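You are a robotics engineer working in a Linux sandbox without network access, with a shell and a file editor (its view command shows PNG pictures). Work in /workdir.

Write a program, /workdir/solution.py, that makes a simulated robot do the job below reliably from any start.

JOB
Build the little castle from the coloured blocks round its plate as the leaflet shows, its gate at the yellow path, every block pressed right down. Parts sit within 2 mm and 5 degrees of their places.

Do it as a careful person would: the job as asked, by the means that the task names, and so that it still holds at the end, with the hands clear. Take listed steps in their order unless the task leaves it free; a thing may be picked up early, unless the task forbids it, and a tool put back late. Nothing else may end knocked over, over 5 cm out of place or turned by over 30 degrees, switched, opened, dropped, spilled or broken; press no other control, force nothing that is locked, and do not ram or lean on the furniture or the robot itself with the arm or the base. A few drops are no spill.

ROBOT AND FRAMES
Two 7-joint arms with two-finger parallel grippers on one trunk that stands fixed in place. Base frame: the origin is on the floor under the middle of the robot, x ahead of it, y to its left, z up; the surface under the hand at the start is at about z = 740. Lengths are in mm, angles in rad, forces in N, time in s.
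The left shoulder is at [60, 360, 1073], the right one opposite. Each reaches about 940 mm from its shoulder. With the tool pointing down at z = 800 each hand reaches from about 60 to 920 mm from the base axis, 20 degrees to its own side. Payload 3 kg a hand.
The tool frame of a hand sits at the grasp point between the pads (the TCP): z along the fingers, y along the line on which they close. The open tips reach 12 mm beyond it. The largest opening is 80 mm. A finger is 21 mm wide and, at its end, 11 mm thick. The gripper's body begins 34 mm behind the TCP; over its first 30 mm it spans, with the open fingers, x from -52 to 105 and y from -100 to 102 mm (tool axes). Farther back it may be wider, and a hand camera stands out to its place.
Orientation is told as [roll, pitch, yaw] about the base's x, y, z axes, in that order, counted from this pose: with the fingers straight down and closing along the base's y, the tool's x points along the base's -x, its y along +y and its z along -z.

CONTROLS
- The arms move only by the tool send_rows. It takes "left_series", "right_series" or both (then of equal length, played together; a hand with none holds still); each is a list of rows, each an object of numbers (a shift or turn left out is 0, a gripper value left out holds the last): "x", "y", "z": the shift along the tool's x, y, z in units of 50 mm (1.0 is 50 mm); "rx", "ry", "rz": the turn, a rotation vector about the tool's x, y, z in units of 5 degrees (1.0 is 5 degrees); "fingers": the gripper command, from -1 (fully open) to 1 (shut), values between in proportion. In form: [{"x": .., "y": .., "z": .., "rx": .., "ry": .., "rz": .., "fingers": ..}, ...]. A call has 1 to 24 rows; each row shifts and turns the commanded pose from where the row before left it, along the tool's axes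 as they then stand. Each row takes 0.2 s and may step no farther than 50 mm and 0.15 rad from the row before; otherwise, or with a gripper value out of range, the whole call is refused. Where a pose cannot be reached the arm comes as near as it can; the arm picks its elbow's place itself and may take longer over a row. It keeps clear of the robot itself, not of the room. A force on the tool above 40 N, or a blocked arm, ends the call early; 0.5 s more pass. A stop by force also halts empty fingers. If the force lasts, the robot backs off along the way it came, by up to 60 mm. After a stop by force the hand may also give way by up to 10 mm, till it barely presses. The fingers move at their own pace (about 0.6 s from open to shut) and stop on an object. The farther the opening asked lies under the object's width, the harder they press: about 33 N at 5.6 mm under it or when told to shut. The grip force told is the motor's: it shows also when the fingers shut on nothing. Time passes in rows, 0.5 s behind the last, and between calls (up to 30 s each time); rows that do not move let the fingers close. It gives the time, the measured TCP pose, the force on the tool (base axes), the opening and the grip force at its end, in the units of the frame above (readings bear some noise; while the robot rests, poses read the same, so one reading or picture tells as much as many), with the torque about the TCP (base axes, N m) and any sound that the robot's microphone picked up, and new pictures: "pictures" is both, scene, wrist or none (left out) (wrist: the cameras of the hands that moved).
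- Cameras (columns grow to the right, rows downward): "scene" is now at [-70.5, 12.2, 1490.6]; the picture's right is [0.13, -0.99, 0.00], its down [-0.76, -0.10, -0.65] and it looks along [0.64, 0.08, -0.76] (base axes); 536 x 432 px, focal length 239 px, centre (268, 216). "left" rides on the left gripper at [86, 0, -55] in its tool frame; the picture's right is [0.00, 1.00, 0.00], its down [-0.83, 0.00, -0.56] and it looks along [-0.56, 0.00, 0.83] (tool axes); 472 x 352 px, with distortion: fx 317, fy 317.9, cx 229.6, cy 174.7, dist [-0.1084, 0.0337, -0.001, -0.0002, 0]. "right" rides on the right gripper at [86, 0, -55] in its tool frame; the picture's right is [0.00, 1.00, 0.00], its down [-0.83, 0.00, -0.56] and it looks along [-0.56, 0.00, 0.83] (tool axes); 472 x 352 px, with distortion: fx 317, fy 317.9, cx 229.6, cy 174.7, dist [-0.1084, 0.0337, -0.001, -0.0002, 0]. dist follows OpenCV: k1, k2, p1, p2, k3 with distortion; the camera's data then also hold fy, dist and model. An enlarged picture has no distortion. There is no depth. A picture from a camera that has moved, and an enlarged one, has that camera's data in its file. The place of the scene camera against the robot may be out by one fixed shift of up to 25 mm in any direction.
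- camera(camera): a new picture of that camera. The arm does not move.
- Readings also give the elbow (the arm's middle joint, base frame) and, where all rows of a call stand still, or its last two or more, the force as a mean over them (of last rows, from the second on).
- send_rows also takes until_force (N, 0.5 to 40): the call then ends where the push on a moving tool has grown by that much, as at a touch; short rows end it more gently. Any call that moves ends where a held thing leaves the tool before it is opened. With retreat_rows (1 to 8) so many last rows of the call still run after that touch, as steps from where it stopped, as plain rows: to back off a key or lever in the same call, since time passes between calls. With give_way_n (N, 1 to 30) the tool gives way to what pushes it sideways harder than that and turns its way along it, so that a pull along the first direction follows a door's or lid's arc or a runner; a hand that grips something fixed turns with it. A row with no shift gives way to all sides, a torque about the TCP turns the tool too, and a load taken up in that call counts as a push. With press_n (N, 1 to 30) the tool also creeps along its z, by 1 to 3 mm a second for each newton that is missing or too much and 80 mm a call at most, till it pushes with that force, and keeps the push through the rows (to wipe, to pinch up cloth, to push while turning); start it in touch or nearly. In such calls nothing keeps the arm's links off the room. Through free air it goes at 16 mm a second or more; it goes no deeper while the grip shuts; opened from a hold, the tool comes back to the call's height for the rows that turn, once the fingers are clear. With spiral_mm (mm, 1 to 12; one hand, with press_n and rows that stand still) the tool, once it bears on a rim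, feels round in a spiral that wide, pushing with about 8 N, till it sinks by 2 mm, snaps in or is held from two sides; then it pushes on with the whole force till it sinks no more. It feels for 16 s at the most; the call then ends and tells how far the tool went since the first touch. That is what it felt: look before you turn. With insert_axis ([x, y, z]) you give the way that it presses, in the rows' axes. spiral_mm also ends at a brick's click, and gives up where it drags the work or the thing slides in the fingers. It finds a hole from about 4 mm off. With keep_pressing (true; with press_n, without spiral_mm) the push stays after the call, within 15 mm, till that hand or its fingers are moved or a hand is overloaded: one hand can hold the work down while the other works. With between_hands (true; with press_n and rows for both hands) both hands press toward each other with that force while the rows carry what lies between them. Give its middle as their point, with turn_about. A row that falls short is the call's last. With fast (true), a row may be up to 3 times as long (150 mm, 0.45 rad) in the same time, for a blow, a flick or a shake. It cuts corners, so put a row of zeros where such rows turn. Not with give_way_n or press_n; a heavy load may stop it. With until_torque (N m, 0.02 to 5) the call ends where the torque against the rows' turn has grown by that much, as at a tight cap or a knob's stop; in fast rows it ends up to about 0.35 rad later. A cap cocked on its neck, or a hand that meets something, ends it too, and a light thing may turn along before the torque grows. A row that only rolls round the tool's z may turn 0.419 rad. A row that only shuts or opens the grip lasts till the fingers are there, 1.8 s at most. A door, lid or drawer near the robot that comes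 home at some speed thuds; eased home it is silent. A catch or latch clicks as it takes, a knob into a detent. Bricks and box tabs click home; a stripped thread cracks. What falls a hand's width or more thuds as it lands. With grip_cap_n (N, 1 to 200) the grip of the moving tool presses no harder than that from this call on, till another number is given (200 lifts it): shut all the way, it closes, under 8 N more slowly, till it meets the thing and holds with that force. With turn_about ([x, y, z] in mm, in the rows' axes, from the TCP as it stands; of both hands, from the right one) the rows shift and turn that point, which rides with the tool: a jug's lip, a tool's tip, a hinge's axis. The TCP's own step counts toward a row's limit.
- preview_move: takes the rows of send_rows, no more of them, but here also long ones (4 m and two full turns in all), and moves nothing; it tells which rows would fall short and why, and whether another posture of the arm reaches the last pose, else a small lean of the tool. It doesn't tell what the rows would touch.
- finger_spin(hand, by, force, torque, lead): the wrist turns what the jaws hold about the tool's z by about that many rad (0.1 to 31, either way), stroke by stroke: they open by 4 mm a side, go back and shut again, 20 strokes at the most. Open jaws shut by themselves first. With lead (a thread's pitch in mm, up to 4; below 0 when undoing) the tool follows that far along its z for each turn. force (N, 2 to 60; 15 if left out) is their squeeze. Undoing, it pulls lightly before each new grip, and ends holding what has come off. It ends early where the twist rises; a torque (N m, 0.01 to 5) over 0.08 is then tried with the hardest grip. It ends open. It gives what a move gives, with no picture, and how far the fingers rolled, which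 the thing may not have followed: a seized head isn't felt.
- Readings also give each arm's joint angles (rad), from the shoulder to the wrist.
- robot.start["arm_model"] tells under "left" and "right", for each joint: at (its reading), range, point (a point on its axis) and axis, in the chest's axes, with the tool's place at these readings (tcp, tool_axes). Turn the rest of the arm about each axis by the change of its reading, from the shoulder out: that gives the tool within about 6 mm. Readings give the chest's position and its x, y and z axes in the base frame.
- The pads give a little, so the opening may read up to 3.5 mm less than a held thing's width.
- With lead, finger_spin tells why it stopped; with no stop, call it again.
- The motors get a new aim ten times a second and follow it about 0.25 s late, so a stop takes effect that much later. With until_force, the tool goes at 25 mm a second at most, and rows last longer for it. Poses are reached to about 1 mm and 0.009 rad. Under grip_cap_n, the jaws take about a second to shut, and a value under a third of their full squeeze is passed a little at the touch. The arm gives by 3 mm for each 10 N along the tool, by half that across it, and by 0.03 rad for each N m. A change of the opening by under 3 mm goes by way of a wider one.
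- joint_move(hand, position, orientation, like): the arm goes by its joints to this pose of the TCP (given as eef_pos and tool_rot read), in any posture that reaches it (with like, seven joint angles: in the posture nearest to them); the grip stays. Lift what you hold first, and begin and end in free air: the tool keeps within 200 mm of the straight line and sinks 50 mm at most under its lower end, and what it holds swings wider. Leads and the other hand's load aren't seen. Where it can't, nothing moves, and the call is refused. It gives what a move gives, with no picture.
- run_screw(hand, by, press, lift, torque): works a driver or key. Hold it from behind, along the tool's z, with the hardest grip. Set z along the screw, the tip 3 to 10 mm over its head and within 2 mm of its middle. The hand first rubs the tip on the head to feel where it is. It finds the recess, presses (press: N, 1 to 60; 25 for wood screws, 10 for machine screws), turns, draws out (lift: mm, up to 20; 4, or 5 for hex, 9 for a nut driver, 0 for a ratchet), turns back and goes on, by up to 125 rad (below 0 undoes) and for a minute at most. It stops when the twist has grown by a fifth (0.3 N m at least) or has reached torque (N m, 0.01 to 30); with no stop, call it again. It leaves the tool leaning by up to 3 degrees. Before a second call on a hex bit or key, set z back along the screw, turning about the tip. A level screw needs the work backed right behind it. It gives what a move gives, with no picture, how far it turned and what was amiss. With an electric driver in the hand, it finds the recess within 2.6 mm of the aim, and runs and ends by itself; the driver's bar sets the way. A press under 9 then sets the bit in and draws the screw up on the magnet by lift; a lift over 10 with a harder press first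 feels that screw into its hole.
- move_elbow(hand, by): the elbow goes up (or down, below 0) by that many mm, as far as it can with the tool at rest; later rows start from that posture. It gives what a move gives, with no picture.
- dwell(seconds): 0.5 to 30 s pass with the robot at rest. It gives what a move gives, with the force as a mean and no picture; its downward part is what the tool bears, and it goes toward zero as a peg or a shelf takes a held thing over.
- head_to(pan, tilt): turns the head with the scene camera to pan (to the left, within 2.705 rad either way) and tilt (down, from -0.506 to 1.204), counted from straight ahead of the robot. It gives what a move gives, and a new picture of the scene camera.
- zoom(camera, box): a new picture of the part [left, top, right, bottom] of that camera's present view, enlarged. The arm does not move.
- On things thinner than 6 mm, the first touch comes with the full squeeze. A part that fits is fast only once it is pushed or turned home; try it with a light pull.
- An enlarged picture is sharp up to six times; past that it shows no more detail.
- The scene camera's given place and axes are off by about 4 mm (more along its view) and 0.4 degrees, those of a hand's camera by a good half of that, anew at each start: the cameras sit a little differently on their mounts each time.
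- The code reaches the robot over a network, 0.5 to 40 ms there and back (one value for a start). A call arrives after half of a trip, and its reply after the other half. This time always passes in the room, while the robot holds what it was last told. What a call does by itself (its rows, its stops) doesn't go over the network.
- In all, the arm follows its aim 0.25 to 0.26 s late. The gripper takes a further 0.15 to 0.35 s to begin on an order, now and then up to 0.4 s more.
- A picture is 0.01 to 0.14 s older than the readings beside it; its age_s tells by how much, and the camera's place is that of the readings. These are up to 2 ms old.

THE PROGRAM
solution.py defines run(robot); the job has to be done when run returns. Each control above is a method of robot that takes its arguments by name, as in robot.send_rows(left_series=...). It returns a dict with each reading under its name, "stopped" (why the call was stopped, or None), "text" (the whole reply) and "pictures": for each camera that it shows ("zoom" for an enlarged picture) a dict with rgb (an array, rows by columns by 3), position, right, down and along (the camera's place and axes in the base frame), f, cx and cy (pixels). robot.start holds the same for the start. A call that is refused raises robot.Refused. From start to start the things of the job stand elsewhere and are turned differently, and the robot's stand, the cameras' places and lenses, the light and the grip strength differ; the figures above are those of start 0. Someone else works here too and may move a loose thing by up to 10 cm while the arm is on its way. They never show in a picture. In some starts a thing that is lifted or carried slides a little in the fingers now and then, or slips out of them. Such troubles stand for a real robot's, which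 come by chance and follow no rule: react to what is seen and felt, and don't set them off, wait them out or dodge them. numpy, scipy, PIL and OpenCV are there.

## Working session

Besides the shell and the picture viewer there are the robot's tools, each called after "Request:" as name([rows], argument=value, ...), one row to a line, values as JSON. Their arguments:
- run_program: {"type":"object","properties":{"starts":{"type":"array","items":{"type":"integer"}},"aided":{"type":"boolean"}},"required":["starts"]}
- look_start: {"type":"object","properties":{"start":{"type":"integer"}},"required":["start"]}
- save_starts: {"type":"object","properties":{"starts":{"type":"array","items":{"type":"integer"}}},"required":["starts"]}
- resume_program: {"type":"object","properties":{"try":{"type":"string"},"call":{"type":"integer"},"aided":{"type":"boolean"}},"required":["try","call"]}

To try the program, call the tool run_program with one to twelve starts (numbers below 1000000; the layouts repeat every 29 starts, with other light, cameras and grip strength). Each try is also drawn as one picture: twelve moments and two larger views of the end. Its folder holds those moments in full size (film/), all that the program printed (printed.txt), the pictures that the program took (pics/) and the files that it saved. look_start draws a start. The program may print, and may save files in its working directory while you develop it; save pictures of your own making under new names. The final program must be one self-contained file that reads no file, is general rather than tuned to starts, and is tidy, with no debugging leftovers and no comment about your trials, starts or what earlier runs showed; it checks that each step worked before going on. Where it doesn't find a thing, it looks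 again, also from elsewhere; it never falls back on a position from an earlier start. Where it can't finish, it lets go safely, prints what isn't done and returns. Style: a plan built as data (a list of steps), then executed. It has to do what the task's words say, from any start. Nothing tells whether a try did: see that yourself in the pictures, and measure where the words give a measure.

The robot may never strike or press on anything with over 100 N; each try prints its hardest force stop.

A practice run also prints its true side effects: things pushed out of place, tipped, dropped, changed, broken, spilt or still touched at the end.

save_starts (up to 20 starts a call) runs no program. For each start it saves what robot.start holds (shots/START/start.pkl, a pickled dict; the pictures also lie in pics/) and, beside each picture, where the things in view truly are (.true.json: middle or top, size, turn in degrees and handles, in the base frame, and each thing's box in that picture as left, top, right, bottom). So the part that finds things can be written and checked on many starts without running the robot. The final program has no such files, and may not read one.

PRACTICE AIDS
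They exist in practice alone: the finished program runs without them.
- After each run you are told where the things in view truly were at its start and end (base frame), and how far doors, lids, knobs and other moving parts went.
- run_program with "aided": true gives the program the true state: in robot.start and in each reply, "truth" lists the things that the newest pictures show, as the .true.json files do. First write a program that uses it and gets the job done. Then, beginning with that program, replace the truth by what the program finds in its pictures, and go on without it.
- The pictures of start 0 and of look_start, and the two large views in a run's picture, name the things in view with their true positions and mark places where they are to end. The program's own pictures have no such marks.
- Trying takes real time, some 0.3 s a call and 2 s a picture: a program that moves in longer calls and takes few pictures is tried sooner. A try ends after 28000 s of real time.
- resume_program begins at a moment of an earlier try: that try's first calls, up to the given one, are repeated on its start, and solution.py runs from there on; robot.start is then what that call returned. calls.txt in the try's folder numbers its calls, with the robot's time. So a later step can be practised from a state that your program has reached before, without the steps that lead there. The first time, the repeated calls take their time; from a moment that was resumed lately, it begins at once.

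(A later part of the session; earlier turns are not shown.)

View /workdir/tmp/m.png

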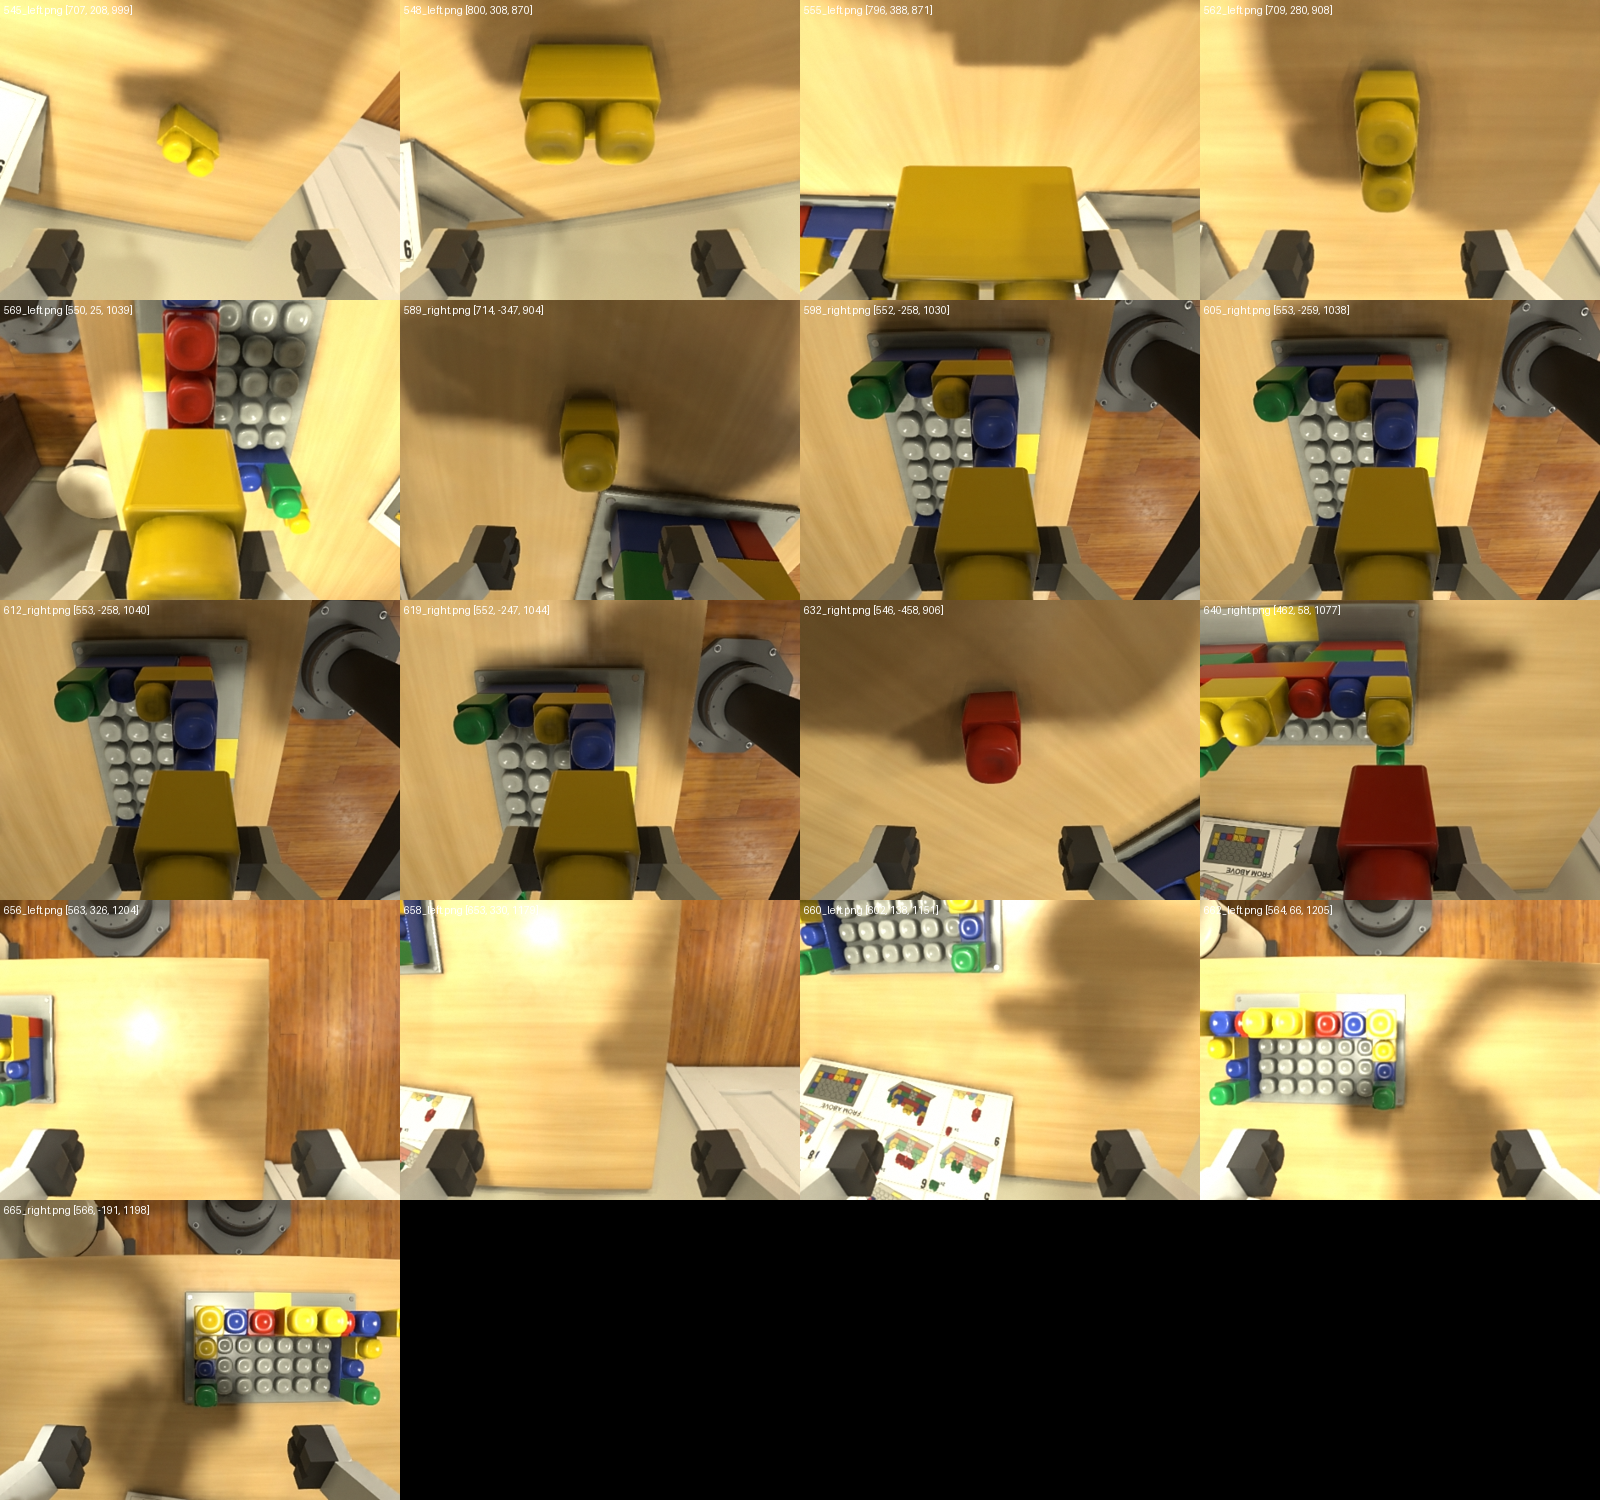

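```bash
cd /workdir; ls; wc -l src/*.py solution.py; cat make.sh; cat src/a_head.py
```

```text
__pycache__
base.py
make.sh
pics
runs
shots
solution.py
src
start0
tmp
   295 src/a_head.py
   541 src/b_vision.py
   237 src/c_arm.py
   258 src/d_world.py
   131 src/dev.py
    24 src/dropper.py
   453 src/e_build.py
    31 src/probe.py
    10 src/stopper.py
    12 src/surveyonly.py
  1784 solution.py
  3776 total
#!/bin/bash
cd /workdir
cat src/a_head.py src/b_vision.py src/c_arm.py src/d_world.py src/e_build.py > solution.py
[ "$1" = final ] || cat src/dev.py ${1:+src/$1.py} >> solution.py
python3 -m py_compile solution.py
"""Build the block castle that the leaflet shows.

The hand cameras are calibrated on the plate, the loose blocks are found by fitting their
outlines, and each is then fetched, measured in the hand, pressed home and checked.
Lengths are in mm, angles in rad, forces in N. Poses are 4 x 4 matrices in the base frame.
"""
import itertools
from collections import Counter, namedtuple
from functools import lru_cache

import cv2
import numpy as np
from scipy import ndimage
from scipy.spatial.transform import Rotation

# What a pixel shows.
WOOD, GREY, RED, GREEN, BLUE, YELLOW, UNSEEN = range(7)
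COLOURS = {RED: "red", GREEN: "green", BLUE: "blue", YELLOW: "yellow"}
GUISES = {RED: [RED], GREEN: [GREEN, YELLOW], BLUE: [BLUE], YELLOW: [YELLOW]}  # in the table's warm glow
PATH_GUISES = [YELLOW, WOOD]  # in glare
BACKGROUND = (WOOD, GREY)
WOOD_CHROMA, PLATE_CHROMA = (0.17, 0.48), (-0.025, 0.145)  # redness and yellowness in white light
BLEACHED_RIM = 3.5  # so much of a block's edge may lose its colour in glare or grazing light

# Seen from the path, columns 0..7 run left to right and rows 0..3 front to back.
# A slot names the first stud that its block covers and the way that the block runs from there.
Slot = namedtuple("Slot", "step colour studs column row course runs")
PLAN = [
    Slot(2, BLUE, 3, 0, 1, 0, "back"),
    Slot(2, BLUE, 3, 7, 1, 0, "back"),
    Slot(3, RED, 3, 0, 0, 0, "across"),
    Slot(3, RED, 3, 5, 0, 0, "across"),
    Slot(4, GREEN, 1, 0, 3, 1, "back"),
    Slot(4, GREEN, 1, 7, 3, 1, "back"),
    Slot(4, YELLOW, 2, 0, 0, 1, "back"),
    Slot(4, YELLOW, 2, 7, 0, 1, "back"),
    Slot(5, GREEN, 2, 1, 0, 1, "across"),
    Slot(5, GREEN, 2, 5, 0, 1, "across"),
    Slot(6, RED, 4, 2, 0, 2, "across"),
    Slot(7, BLUE, 2, 0, 0, 2, "across"),
    Slot(7, BLUE, 2, 6, 0, 2, "across"),
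    Slot(8, YELLOW, 1, 0, 0, 3, "across"),
    Slot(8, YELLOW, 2, 3, 0, 3, "across"),
    Slot(8, YELLOW, 1, 7, 0, 3, "across"),
    Slot(9, RED, 1, 0, 0, 4, "across"),
]

# A block's frame lies in the middle of its underside: x along it, z toward the studs.
PITCH = 33.0
WIDTH = 32.1
COURSE = 40.0
HEIGHT = 58.0
STUD_HALF = 13.85

# The plate's frame lies in the middle of its top face: x away from the path, y to the left.
TABLE_Z = 740.0
PLATE_HALF = (93.3, 147.3)
PLATE_THICK = 9.0
FIRST_ROW = -37.2
PATH_HALF, PATH_DEPTH = 31.1, 38.0

# The leaflet's frame lies in the middle of its lower edge: x toward its back.
LEAFLET_HALF, LEAFLET_LENGTH, LEAFLET_LEAN = 212.0, 300.0, 0.52

PAD_CENTRE = 3.5    # along the tool's z
FINGER_REACH = 12.0
GRIP_HEIGHT = 36.0  # of the TCP in a block: the fingertips clear the studs of the course below
HOVER = 75.0        # above a grasp or a seat, where the hand looks before it goes down
DRAG = 90.0         # how far a block that can't be grasped is slid
MARGIN = 70.0       # from the table's edge to where a block may be put
PRESS_FORCE, FIRM_FORCE = 16.0, 30.0
DOWN = np.array([0.0, 0.0, -1.0])
MOVES, MISHAPS = 30, 10  # allowed for one slot


class Mishap(Exception):
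    """A step did not go as planned."""


SETBACKS = (Mishap, ValueError, cv2.error)  # the latter two: pictures that give a fit nothing to work on


def kind(thing):
    return thing.colour, thing.studs


# ---------------------------------------------------------------- geometry

def turn(vector):
    return cv2.Rodrigues(np.asarray(vector, float))[0]


def turn_vector(rotation):
    sine = (rotation - rotation.T)[[2, 0, 1], [1, 2, 0]] / 2
    length = np.linalg.norm(sine)
    angle = np.arctan2(length, (np.trace(rotation) - 1) / 2)
    return sine * angle / length if length > 1e-9 else cv2.Rodrigues(rotation)[0][:, 0]


def cross(a, b):
    return np.array([a[1] * b[2] - a[2] * b[1], a[2] * b[0] - a[0] * b[2], a[0] * b[1] - a[1] * b[0]])


def unit(vector):
    return vector / (np.sqrt(vector @ vector) + 1e-12)


def frame(position=(0, 0, 0), rotation=np.eye(3)):
    pose = np.eye(4)
    pose[:3, :3], pose[:3, 3] = rotation, position
    return pose


def spin(vector):
    return frame(rotation=turn(vector))


def level(x, y, z, yaw):
    return frame((x, y, z), turn((0, 0, yaw)))


def lifted(pose, height):
    return frame((0, 0, height)) @ pose


def lean_of(tool):
    return np.arccos(np.clip(-tool[2, 2], -1, 1))


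def way_in(tool):
    """The steepest way down that keeps the pads in their planes."""
    return unit(DOWN + tool[2, 1] * tool[:3, 1])


def backed(tool, distance):
    return frame(-distance * way_in(tool)) @ tool


def inverse(pose):
    return frame(-pose[:3, :3].T @ pose[:3, 3], pose[:3, :3].T)


def transform(pose, points):
    return np.asarray(points, float) @ pose[:3, :3].T + pose[:3, 3]


def heading(pose):
    return np.arctan2(pose[1, 0], pose[0, 0])


def wrap(angle):
    return (angle + np.pi) % (2 * np.pi) - np.pi


def apart(first, second):
    """The distance and the angle between two poses."""
    step = inverse(first) @ second
    return np.linalg.norm(step[:3, 3]), np.linalg.norm(turn_vector(step[:3, :3]))


def pointing_down(roll, pitch, yaw):
    return turn((0, 0, yaw)) @ turn((0, pitch, 0)) @ turn((roll, 0, 0)) @ np.diag([-1.0, 1.0, -1.0])


def corners(low, high):
    return np.array(list(itertools.product(*zip(low, high))), float)


# A shape is a list of convex parts, each given by its vertices.

def rounded_rectangle(half_x, half_y, radius, z):
    return np.array([(sx * (half_x - radius + radius * np.cos(a)), sy * (half_y - radius + radius * np.sin(a)), z)
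                     for sx in (1, -1) for sy in (1, -1) for a in np.linspace(0, np.pi / 2, 3)])


def stud_part(x, y, base):
    angles = np.linspace(0, 2 * np.pi, 24, endpoint=False)
    ring = np.c_[np.cos(angles), np.sin(angles)]
    ring /= (np.abs(ring) ** 2.7).sum(1, keepdims=True) ** (1 / 2.7)
    profile = [(STUD_HALF, 0.0)] + [(STUD_HALF - 7 * (1 - np.cos(a)), 12.3 + 7 * np.sin(a))
                                    for a in np.linspace(0, np.pi / 2, 5)]
    return np.vstack([np.c_[ring * half + (x, y), np.full(len(ring), base + z)] for half, z in profile])


def half_length(studs):
    return (PITCH * (studs - 1) + WIDTH) / 2


def stud_places(studs):
    return PITCH * (np.arange(studs) - (studs - 1) / 2)


@lru_cache(None)
def block_shape(studs):
    body = np.vstack([rounded_rectangle(half_length(studs) - inset, WIDTH / 2 - inset, 2, z)
                      for inset, z in ((0, 0), (0, COURSE - 2), (2, COURSE))])
    return [body] + [stud_part(x, 0, COURSE) for x in stud_places(studs)]


def surface(low, high, spacing):
    """Points on the faces of a box."""
    axes = [np.linspace(a, b, int(np.ceil((b - a) / spacing)) + 1) for a, b in zip(low, high)]
    points = np.array(list(itertools.product(*axes)))
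    return points[((points == low) | (points == high)).any(1)]


@lru_cache(None)
def block_points(studs):
    return surface((-half_length(studs), -WIDTH / 2, 0), (half_length(studs), WIDTH / 2, HEIGHT), 20)


PLATE_SHAPE = [np.vstack([rounded_rectangle(*PLATE_HALF, 3, z) for z in (-0.5, 0.5 - PLATE_THICK)])] + [
    stud_part(FIRST_ROW + PITCH * row, y, 0) for row in range(4) for y in stud_places(8)]
PATH_SHAPE = [corners((-PLATE_HALF[0], -PATH_HALF, 0), (PATH_DEPTH - PLATE_HALF[0], PATH_HALF, 0.1))]
LEAFLET_SHAPE = [transform(spin((0, LEAFLET_LEAN, 0)),
                           corners((0, -LEAFLET_HALF, 0), (2, LEAFLET_HALF, LEAFLET_LENGTH)))]


class Boxes:
    """Solid boxes, each given as (pose, low corner, high corner)."""

    def __init__(self, boxes):
        self.into = np.array([inverse(pose @ frame(np.add(low, high) / 2)) for pose, low, high in boxes])
        self.half = np.array([np.subtract(high, low) / 2 for _, low, high in boxes])[:, None]

    def local(self, points):
        return points @ self.into[:, :3, :3].transpose(0, 2, 1) + self.into[:, None, :3, 3]

    def distances(self, points):
        """From each box to each point; below zero inside."""
        beyond = np.abs(self.local(points)) - self.half
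        return np.sqrt((np.maximum(beyond, 0) ** 2).sum(2)) + np.minimum(beyond.max(2), 0)

    def distance(self, points):
        return self.distances(points).min(0)

    def gaps(self, spheres):
        """From each box to the nearest of the spheres (x, y, z, radius)."""
        return (self.distances(spheres[:, :3]) - spheres[:, 3]).min(1)

    def hide(self, points, eye):
        """Which of the points a box hides from the eye."""
        start = self.local(eye[None])
        way = self.local(points) - start + 1e-9
        first, second = (-self.half - start) / way, (self.half - start) / way
        enters, leaves = np.minimum(first, second).max(2), np.maximum(first, second).min(2)
        return ((enters < leaves) & (enters < 0.99) & (leaves > 0)).any(0)


class Block:
    """A block of one row of studs, at a pose."""

    def __init__(self, colour, studs, pose):
        self.colour, self.studs, self.pose = colour, studs, pose
        self.shape = block_shape(studs)
        self.examined = False  # from close by and from all sides

    def at(self, pose):
        return Block(self.colour, self.studs, pose)

    def centre(self):
        return transform(self.pose, (0, 0, HEIGHT / 2))

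    def standing(self):
        """Whether it stands upright on the table."""
        return self.pose[2, 2] > 0.999 and abs(self.pose[2, 3] - TABLE_Z) < 1

    def remoteness(self):
        """How often it has to be taken up and tilted before its studs are on top."""
        up = self.pose[2, :3]
        if np.abs(up).argmax() == 2:
            return 0 if up[2] > 0 else 2
        return 2 if np.abs(up).argmax() == 1 and self.studs > 2 else 1

    def points(self):
        return transform(self.pose, block_points(self.studs))

    def crown(self):
        """The shape of whatever is uppermost. Only that keeps its colour: the sides may mirror the table."""
        up = np.sign(self.pose[2, :3]) * np.eye(3)[np.abs(self.pose[2, :3]).argmax()]
        top = (self.shape[0] @ up).max() - 1
        return [part + np.maximum(top - part @ up, 0)[:, None] * up for part in self.shape]

    def boxes(self):
        half, reach = half_length(self.studs), stud_places(self.studs)[-1] + STUD_HALF
        return [(self.pose, (-half, -WIDTH / 2, 0), (half, WIDTH / 2, COURSE)),
                (self.pose, (-reach, -STUD_HALF, COURSE), (reach, STUD_HALF, HEIGHT))]


def boxes_of(blocks):
    return [box for block in blocks for box in block.boxes()]


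def without(things, thing):
    return [other for other in things if other is not thing]
```

```bash
cd /workdir; cat src/e_build.py
```

```text
# ---------------------------------------------------------------- choosing moves

# An arm takes a block with the tool at grasp (in the block's frame), its fingers this far open
# beforehand, and brings it to the pose goal.
Move = namedtuple("Move", "arm block grasp opening goal")


def symmetries(studs):
    return [spin((0, 0, quarter * np.pi / 2)) for quarter in (range(4) if studs == 1 else (0, 2))]


def width_across(block, grasp):
    return np.abs(grasp[:3, 1]) @ (2 * half_length(block.studs), WIDTH, HEIGHT)


def crowding(arm, pose, gap, obstacles):
    """How tight the way down to a pose is; infinite if it is blocked or out of reach."""
    if not (arm.reaches(pose) and arm.reaches(backed(pose, HOVER))):
        return np.inf
    gaps = np.min([obstacles.gaps(arm.spheres(backed(pose, height), gap)) for height in (0, 15, 40)], 0)
    wrist = arm.wrist(pose)
    strain = max(wrist.stretch - 660, 0) + 60 * max(abs(wrist.roll) - 2, 0) + 100 * max(0.2 - wrist.bend, 0)
    return (np.maximum(14 - gaps, 0) ** 2).sum() + strain if gaps.min() > 2 else np.inf


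def rate_grasp(site, arm, block, grasp, obstacles):
    """The cost of a grasp, and the opening of the fingers with which it is least."""
    grip = block.pose @ grasp
    openings = {min(width_across(block, grasp) + 2 * margin, OPEN) for margin in (4, 7, 12)}
    cost, opening = min((crowding(arm, grip, opening, obstacles), opening) for opening in openings)
    bumps = sum(distance < 12 and angle < 0.25 for distance, angle in (apart(grip, bump) for bump in site.bumps))
    return cost + 500 * bumps if bumps < 2 else np.inf, opening


def direct_moves(site, block, seat, blocks):
    """The (cost, move) pairs that take an upright block straight to its seat among these blocks."""
    moves = []
    offsets = [offset for offset in (0, 8, -8, 16, -16, 30, -30) if abs(offset) < half_length(block.studs) - 14]
    for arm in site.arms if block.standing() else []:
        obstacles = site.obstacles(arm, blocks)
        for offset, symmetry in itertools.product(offsets, symmetries(block.studs)):
            grasp = symmetry @ frame((offset, 0, GRIP_HEIGHT), pointing_down(0, 0, 0))
            at_block, opening = rate_grasp(site, arm, block, grasp, obstacles)
            for goal in [seat.pose @ other for other in symmetries(block.studs) if at_block < np.inf]:
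                turning = abs(arm.angles(block.pose @ grasp)[1] - arm.angles(goal @ grasp)[1])
                cost = at_block + crowding(arm, goal @ grasp, WIDTH + 10, obstacles) + offset ** 2 / 3 + 5 * turning
                if cost < np.inf:
                    moves.append((cost, Move(arm, block, grasp, opening, goal)))
    return moves


def feasible(site, move):
    """Whether there is a clear way for a move that the arm can follow."""
    arm = move.arm
    grip, release = move.block.pose @ move.grasp, move.goal @ move.grasp
    there = site.route(arm, arm.aim, backed(grip, HOVER), move.opening)
    onward = site.route(arm, backed(grip, HOVER), lifted(release, HOVER), move.opening)
    return there is not None and onward is not None and arm.can_follow(there + [grip] + onward + [release])


def cheapest(moves, count):
    return sorted((pair for pair in moves if pair[0] < np.inf), key=lambda pair: pair[0])[:count]


def first_feasible(site, moves):
    for _, move in cheapest(moves, 12):
        site.park(without(site.arms, move.arm))
        if feasible(site, move):
            return move
    return None


def seating_move(site, seat, blocks):
    """The best move that takes one of these blocks straight to a seat, if there is any."""
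    side = np.sign(round(transform(inverse(site.plate), seat.centre())[1])) * site.plate[:3, 1]
    return first_feasible(site, [(cost - side @ block.centre(), move) for block in blocks
                                 for cost, move in direct_moves(site, block, seat, site.loose)])


@lru_cache(None)
def any_grasps(studs):
    """Grasps from all sides on each pair of faces that the fingers can span."""
    end = half_length(studs) - 12
    spots = {0: [(0, y, z) for y in (-8, 0, 8) for z in (8, 20, 32)] if studs <= 2 else [],
             1: [(x, 0, z) for x in (0, end, -end) for z in (8, 20, 32)],
             2: [(x, y, HEIGHT / 2) for x in stud_places(studs) for y in (-3, 3)]}
    grasps = []
    for axis, sign, angle in itertools.product(range(3), (1, -1), np.radians(np.arange(0, 360, 7.5))):
        closing = sign * np.eye(3)[axis]
        along = turn(closing * angle) @ np.eye(3)[axis - 1]
        rotation = np.c_[cross(closing, along), closing, along]
        grasps += [frame(spot - PAD_CENTRE * along, rotation) for spot in spots[axis]]
    return np.array(grasps)


def above_table(studs, pose):
    """Which of any_grasps come from above and keep the hand off the table, with the block at this pose."""
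    heights, hand = pose[2] @ any_grasps(studs), hand_spheres(round(WIDTH))
    lowest = (heights[:, :3] @ hand[:, :3].T + heights[:, 3:] - hand[:, 3]).min(1)
    return (lowest > TABLE_Z + 2) & (-heights[:, 2] > np.cos(STEEPEST))


def grips(site, arm, block, rest, blocks):
    """The (cost, move) pairs that take a block up from among these blocks so that it can be given this rest."""
    obstacles = site.obstacles(arm, blocks)
    for grasp in any_grasps(block.studs)[above_table(block.studs, block.pose) & above_table(block.studs, rest)]:
        cost, opening = rate_grasp(site, arm, block, grasp, obstacles)
        if cost < np.inf:
            lean = max(lean_of(block.pose @ grasp), lean_of(rest @ grasp))
            off_centre = np.linalg.norm(grasp[:3, 3] - (0, 0, COURSE / 2))
            yield cost + 60 * lean ** 2 + off_centre, Move(arm, block, grasp, opening, None)


def rests_within(studs, remoteness):
    """The ways of resting that are no more remote than this, the nearest to upright first."""
    rests = sorted((Block(None, studs, rest) for rest in resting(studs)), key=Block.remoteness)
    return [rest.pose for rest in rests if rest.remoteness() <= remoteness]


def handy(site, block, others):
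    """Whether a block can go on from where it lies.

    A fallen one must allow a grip that tilts it toward upright. An upright one must be able
    to go straight to the last seat of its kind when the castle has grown that far.
    """
    if not block.standing():
        return any(any(grips(site, arm, block, rest, others + [block]))
                   for rest in rests_within(block.studs, block.remoteness() - 1) for arm in site.arms)
    last = max(number for number, slot in enumerate(PLAN) if kind(slot) == kind(block))
    castle = [site.seat(slot) for slot in PLAN[len(site.built):last]]
    return bool(direct_moves(site, block, site.seat(PLAN[last]), castle + others + [block]))


def free_spots(site, arm, others, near, wanted_room, shunned):
    """Places on the table within an arm's reach that have room around them, the best first."""
    points = Map(site.table.min((0, 1)), site.table.max((0, 1)), 20.0).points(TABLE_Z + 5).reshape(-1, 3)
    room = Boxes(site.fixtures()[1:] + boxes_of(others)).distance(points)
    margin = np.array([site.margin(point) for point in points])
    radius = np.linalg.norm((points - arm.shoulder)[:, :2], axis=1)
    merit = np.minimum(room, wanted_room) + 0.4 * np.minimum(margin, 150) - 0.06 * np.linalg.norm(points - near, axis=1)
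    fitting = (room > 30) & (margin > MARGIN) & (radius > 300) & (radius < 740)
    for block in shunned:
        fitting &= np.linalg.norm(points - block.centre(), axis=1) > 220
    spots = []
    for point in points[fitting][np.argsort(-merit[fitting])]:
        if len(spots) < 14 and all(np.linalg.norm(point - spot) > 60 for spot in spots):
            spots.append(point)
    return spots


def set_downs(site, moves, rest, near, choosy, shunned=()):
    """Spot by spot, the (cost, move) pairs that complete moves of one arm and block by resting it there.

    If choosy, only so that the block is handy. The spots lie well away from the shunned blocks.
    """
    arm, block = moves[0][1][:2]
    others = without(site.loose, block)
    for spot in free_spots(site, arm, others, near, 85 if block.standing() else 150, shunned):
        options = []
        for yaw in np.radians(np.arange(0, 360, 30)):
            placed = block.at(level(*spot[:2], 0, yaw) @ rest)
            shift = np.linalg.norm(placed.centre() - block.centre())
            if shift < 25 or site.obstacles(arm, others).distances(placed.points())[1:].min() < 15:
                continue
            obstacles = site.obstacles(arm, others + [placed])
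            rated = cheapest([(cost + crowding(arm, placed.pose @ move.grasp, release_gap(move), obstacles),
                               move._replace(goal=placed.pose)) for cost, move in moves], 12)
            if rated and (not choosy or handy(site, placed, others)):
                options += rated
        if options:
            yield options


def release_gap(move):
    return min(width_across(move.block, move.grasp) + 12, OPEN)


def relay(site, block, shunned=()):
    """A move that sets a block down where it is handy, as nearly upright as can be; else one that at least tilts it."""
    arms = sorted(site.arms, key=lambda arm: np.linalg.norm(block.centre() - arm.shoulder))
    for choosy, remoteness in ((True, block.remoteness()), (False, block.remoteness() - 1)):
        for rest, arm in itertools.product(rests_within(block.studs, remoteness), arms):
            moves = cheapest(grips(site, arm, block, rest, site.loose), 20)
            for options in set_downs(site, moves, rest, block.centre(), choosy, shunned) if moves else []:
                move = first_feasible(site, options)
                if move:
                    return move
    return None


def blockers(site, block):
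    """The loose blocks that bar grips on this one, first those that do so alone."""
    groups = []
    for rest, arm in itertools.product(rests_within(block.studs, block.remoteness()), site.arms):
        for _, move in cheapest(grips(site, arm, block, rest, [block]), 40):
            grip = block.pose @ move.grasp
            hand = np.vstack([arm.spheres(backed(grip, height), release_gap(move)) for height in (0, 40)])
            groups.append([other for other in without(site.loose, block) if Boxes(other.boxes()).gaps(hand).min() < 4])
    return list(dict.fromkeys(other for group in sorted(groups, key=len) for other in group))


def way_out(site, block):
    """A shift that takes a block into the open, an arm to drag it, and the tool's pose on the block's top."""
    others = without(site.loose, block)
    fixed, loose = Boxes(site.fixtures()[2:] + boxes_of(site.built)), Boxes(site.fixtures()[2:] + boxes_of(others))
    top = np.r_[block.centre()[:2], block.points()[:, 2].max()]
    yaws, shifts = np.radians(np.arange(0, 360, 15)), []
    for shift in DRAG * np.c_[np.cos(yaws), np.sin(yaws), 0 * yaws]:
        track = [block.points() + share * shift for share in (0, 0.1, 0.3, 0.6, 1)]
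        rooms, gaps = ([solids.distance(points).min() for points in track] for solids in (fixed, loose))
        if site.margin(top + shift) > MARGIN and min(rooms) > min(rooms[0] - 3, 10):
            shifts.append((-np.minimum(rooms, 90).sum() - np.minimum(gaps, 20).sum(), shift))
    for _, shift in cheapest(shifts, 6):
        options = []
        for arm in site.arms:
            obstacles = site.obstacles(arm, others)
            for lean, yaw in itertools.product((0, 0.25, 0.5, 0.75), yaws):
                rotation = turn(lean * unit(cross(shift, DOWN))) @ pointing_down(0, 0, yaw)
                tool = frame(top - FINGER_REACH * rotation[:, 2], rotation)
                cost = sum(crowding(arm, frame(share * shift) @ tool, 0, obstacles) for share in (0, 0.5, 1))
                options.append((cost + 60 * lean, (shift, arm, tool)))
        for _, option in cheapest(options, 1):
            return option
    return None


# ---------------------------------------------------------------- making moves

def let_go(arm, opening, height=HOVER):
    arm.fingers(opening)
    arm.load = None
    arm.move(backed(arm.aim, height))


def pick(site, move):
    arm, block = move.arm, move.block
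    site.travel(arm, backed(block.pose @ move.grasp, HOVER), move.opening)
    site.confirm(block, arm.look())
    grip = block.pose @ move.grasp
    arm.move(backed(grip, 50))
    arm.trim(backed(grip, 50), 1.0)
    if arm.feel(way_in(grip), [(50, 5)], 6) and apart(arm.tool, grip)[0] > 4:
        site.bumps.append(grip)
        let_go(arm, move.opening)
        raise Mishap("the fingers met something on their way down")
    arm.fingers(0)
    if not -3.5 < arm.gap - width_across(block, move.grasp) < 1.5:
        let_go(arm, move.opening)
        raise Mishap("the fingers did not close on the block")
    site.loose.remove(block)
    arm.held_gap = arm.gap
    arm.load = block.at(frame((inverse(arm.tool) @ grip)[:3, 3] * (1, 0, 1)) @ inverse(move.grasp))
    arm.move(backed(arm.aim, HOVER))


def measure_load(arm):
    """Find how the block sits in the fingers. Gives whether it is still held as it was taken."""
    load = fit_held(arm.load, arm.look())
    arm.load = load or arm.load
    return load is not None and arm.gap > arm.held_gap - 2.5


def put_down(site, arm, goal):
    """Set the load on the table."""
    site.travel(arm, lifted(goal @ inverse(arm.load.pose), HOVER))
    measure_load(arm)
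    arm.move(lifted(goal @ inverse(arm.load.pose), 50))
    if not arm.feel(DOWN, [(42, 5), (20, 1.25)], 4):
        raise Mishap("the table is not where it should be")
    placed = arm.load.at(goal)
    as_planned = apart(arm.tool @ arm.load.pose, goal)[0] < 6
    let_go(arm, min(arm.gap + 12, OPEN))
    site.loose.append(placed)
    if not as_planned:
        raise Mishap("the block came down on something")


def shy_of_neighbours(site, seat):
    """A small shift that takes a block clear of those that it will touch in its course."""
    shift = np.zeros(3)
    points = seat.points()
    for other in site.built:
        body = Boxes(other.boxes()[:1])
        for way in np.vstack([site.plate[:3, :2].T, -site.plate[:3, :2].T]):
            beside = abs(other.pose[2, 3] - seat.pose[2, 3]) < 5 and body.distance(points).min() < 2
            shift += 3.5 * way * (beside and body.distance(points + 3.5 * way).min() > 3.5)
    return shift


def press_on(site, arm, seat):
    """Press the load onto the studs of its seat, trying a little to either end if it rides on them."""
    site.travel(arm, lifted(seat.pose @ inverse(arm.load.pose), HOVER))
    shy = frame(shy_of_neighbours(site, seat))
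    for offset in (0, 0, 2.5, -2.5):
        if not measure_load(arm):
            raise Mishap("the block is not in the fingers as it should be")
        seated = seat.pose @ inverse(arm.load.pose) @ frame((offset, 0, 0))
        arm.move(lifted(shy @ seated, 62))
        if not arm.feel(DOWN, [(37, 5)], 6):
            arm.trim(lifted(seated, 25), 0.5)
            arm.feel(DOWN, [(21, 2.6), (17, 1.25)], PRESS_FORCE)
        if 6 < arm.tool[2, 3] - seated[2, 3] < 14:
            arm.feel(DOWN, [(24, 1.25)], FIRM_FORCE)
        height = arm.tool[2, 3] - seated[2, 3]
        if height < 9:
            return
        arm.move(lifted(arm.aim, HOVER - height))
    raise Mishap("the block does not go onto its studs")


def tamp(site):
    """Press on the newest block's end studs with the shut fingers, and check by their height that it is right down."""
    seat = site.built[-1]
    tools = [seat.pose @ symmetry @ frame((0, 0, HEIGHT + FINGER_REACH), pointing_down(0, 0, 0))
             for symmetry in symmetries(seat.studs)]
    arm, tool = min(itertools.product(site.arms, tools), key=lambda pair: (
        not pair[0].reaches(pair[1], 6), np.dot(apart(pair[0].aim, pair[1]), (1, 100))))
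    if apart(arm.aim, tool)[0] > 60:
        site.travel(arm, lifted(tool, 45))
    for force in (PRESS_FORCE + 6, FIRM_FORCE):
        heights = []
        for place in sorted(set(stud_places(seat.studs)[[0, -1]])):
            top = frame(place * seat.pose[:3, 0]) @ tool
            arm.move(lifted(top, 14), 0)
            arm.feel(DOWN, [(9, 3), (20, 1.25)], force)
            heights.append(arm.tool[2, 3] - top[2, 3])
            arm.move(lifted(top, 20))
        if max(heights) < 1:
            break
    arm.move(lifted(tool, 45), WIDTH + 10)
    if np.abs(heights).max() > 1.8:
        site.built.pop()
        raise Mishap("the block does not sit right down in its place")


def drag(site, shift, arm, tool):
    """Slide a block along with the shut fingers pressed on its top."""
    site.surveyed = False
    site.travel(arm, backed(tool, HOVER), 0)
    if arm.feel(way_in(tool), [(HOVER - 10, 5), (25, 1.25)], 4):
        track = arm.way(arm.aim, frame(shift) @ arm.aim, 5, 1)
        reason = arm.send(track, press_n=5, insert_axis=(DOWN @ tool[:3, :3]).tolist())
        arm.aim = arm.tool
        if reason:
            raise Mishap(reason)
    arm.move(backed(arm.aim, HOVER))


def free_up(site, block):
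    """Relay a block, or else one that is in its way, or else drag it. Gives whether any of that could be done."""
    move = relay(site, block)
    for other in [] if move else blockers(site, block)[:4]:
        move = move or relay(site, other, [block])
    if move:
        pick(site, move)
        put_down(site, move.arm, move.goal)
        return True
    way = way_out(site, block)
    if way:
        drag(site, *way)
    return way is not None


def in_trouble(site, block):
    """Whether a block has fallen, or stands where the growing castle would hem it in."""
    near = Boxes(site.fixtures()[1:2]).distance(block.centre()[None])[0] < 110
    return not block.standing() or (near and not handy(site, block, []))


def advance(site, seat):
    """Make one move toward filling a seat."""
    if any(free_up(site, block) for block in site.loose if in_trouble(site, block)):
        return
    blocks = [block for block in site.loose if kind(block) == kind(seat)]
    move = seating_move(site, seat, blocks)
    if move:
        pick(site, move)
        press_on(site, move.arm, move.block.at(move.goal))
        site.built.append(move.block.at(move.goal))
        let_go(move.arm, WIDTH + 10, 60)
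    elif not any(free_up(site, block) for block in sorted(blocks, key=lambda block: apart(block.pose, seat.pose)[0])):
        raise Mishap("the hands can't get at the block" if blocks else "no such block is to be seen")


def free_hand(site, arm):
    """Back a hand off, and set down whatever it still holds."""
    if arm.tool[2, 3] < arm.rest[2, 3] - 50:
        arm.send(arm.way(arm.aim, lifted(arm.aim, 40), 10, 1))
    if arm.cramped():
        arm.escape()
    if arm.load is not None and arm.gap < WIDTH - 8:
        arm.load = None
    if arm.load is not None:
        moves = [(0, Move(arm, arm.load, inverse(arm.load.pose), arm.gap, None))]
        for rest in rests_within(arm.load.studs, 2):
            for options in set_downs(site, moves, rest, arm.tool[:3, 3], False):
                return put_down(site, arm, cheapest(options, 1)[0][1].goal)
        raise Mishap("there is no place to set the block down")


def prepare(site):
    """See to it that the hands are free and that the table is known."""
    if not site.surveyed:
        for arm in site.arms:
            free_hand(site, arm)
        if not site.calibrated:
            site.find_plate()
        site.survey()


def fill(site, slot):
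    """Fill the next slot, with whatever moves that takes. Gives whether that worked."""
    before, mishaps = len(site.built), 0
    for _ in range(MOVES):
        try:
            prepare(site)
            if len(site.built) == before:
                advance(site, site.seat(slot))
            if len(site.built) > before:
                tamp(site)
                return True
        except (*SETBACKS, site.robot.Refused) as error:
            print("Step %d, %s: %s." % (slot.step, describe(slot), error))
            site.surveyed = False
            mishaps += 1
            if mishaps == MISHAPS:
                break
    return False


def describe(slot):
    return "%s %d-stud block" % (COLOURS[slot.colour], slot.studs)


def clear_hands(site):
    for arm in site.arms:
        try:
            free_hand(site, arm)
            site.park([arm])
        except (*SETBACKS, site.robot.Refused) as error:
            print("The %s hand is not at its rest: %s." % (arm.name, error))


def run(robot):
    site = Site(robot)
    undone = list(PLAN)
    while undone and fill(site, undone[0]):
        undone.pop(0)
    clear_hands(site)
    for slot in undone:
        print("Not done: step %d, %s." % (slot.step, describe(slot)))
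```

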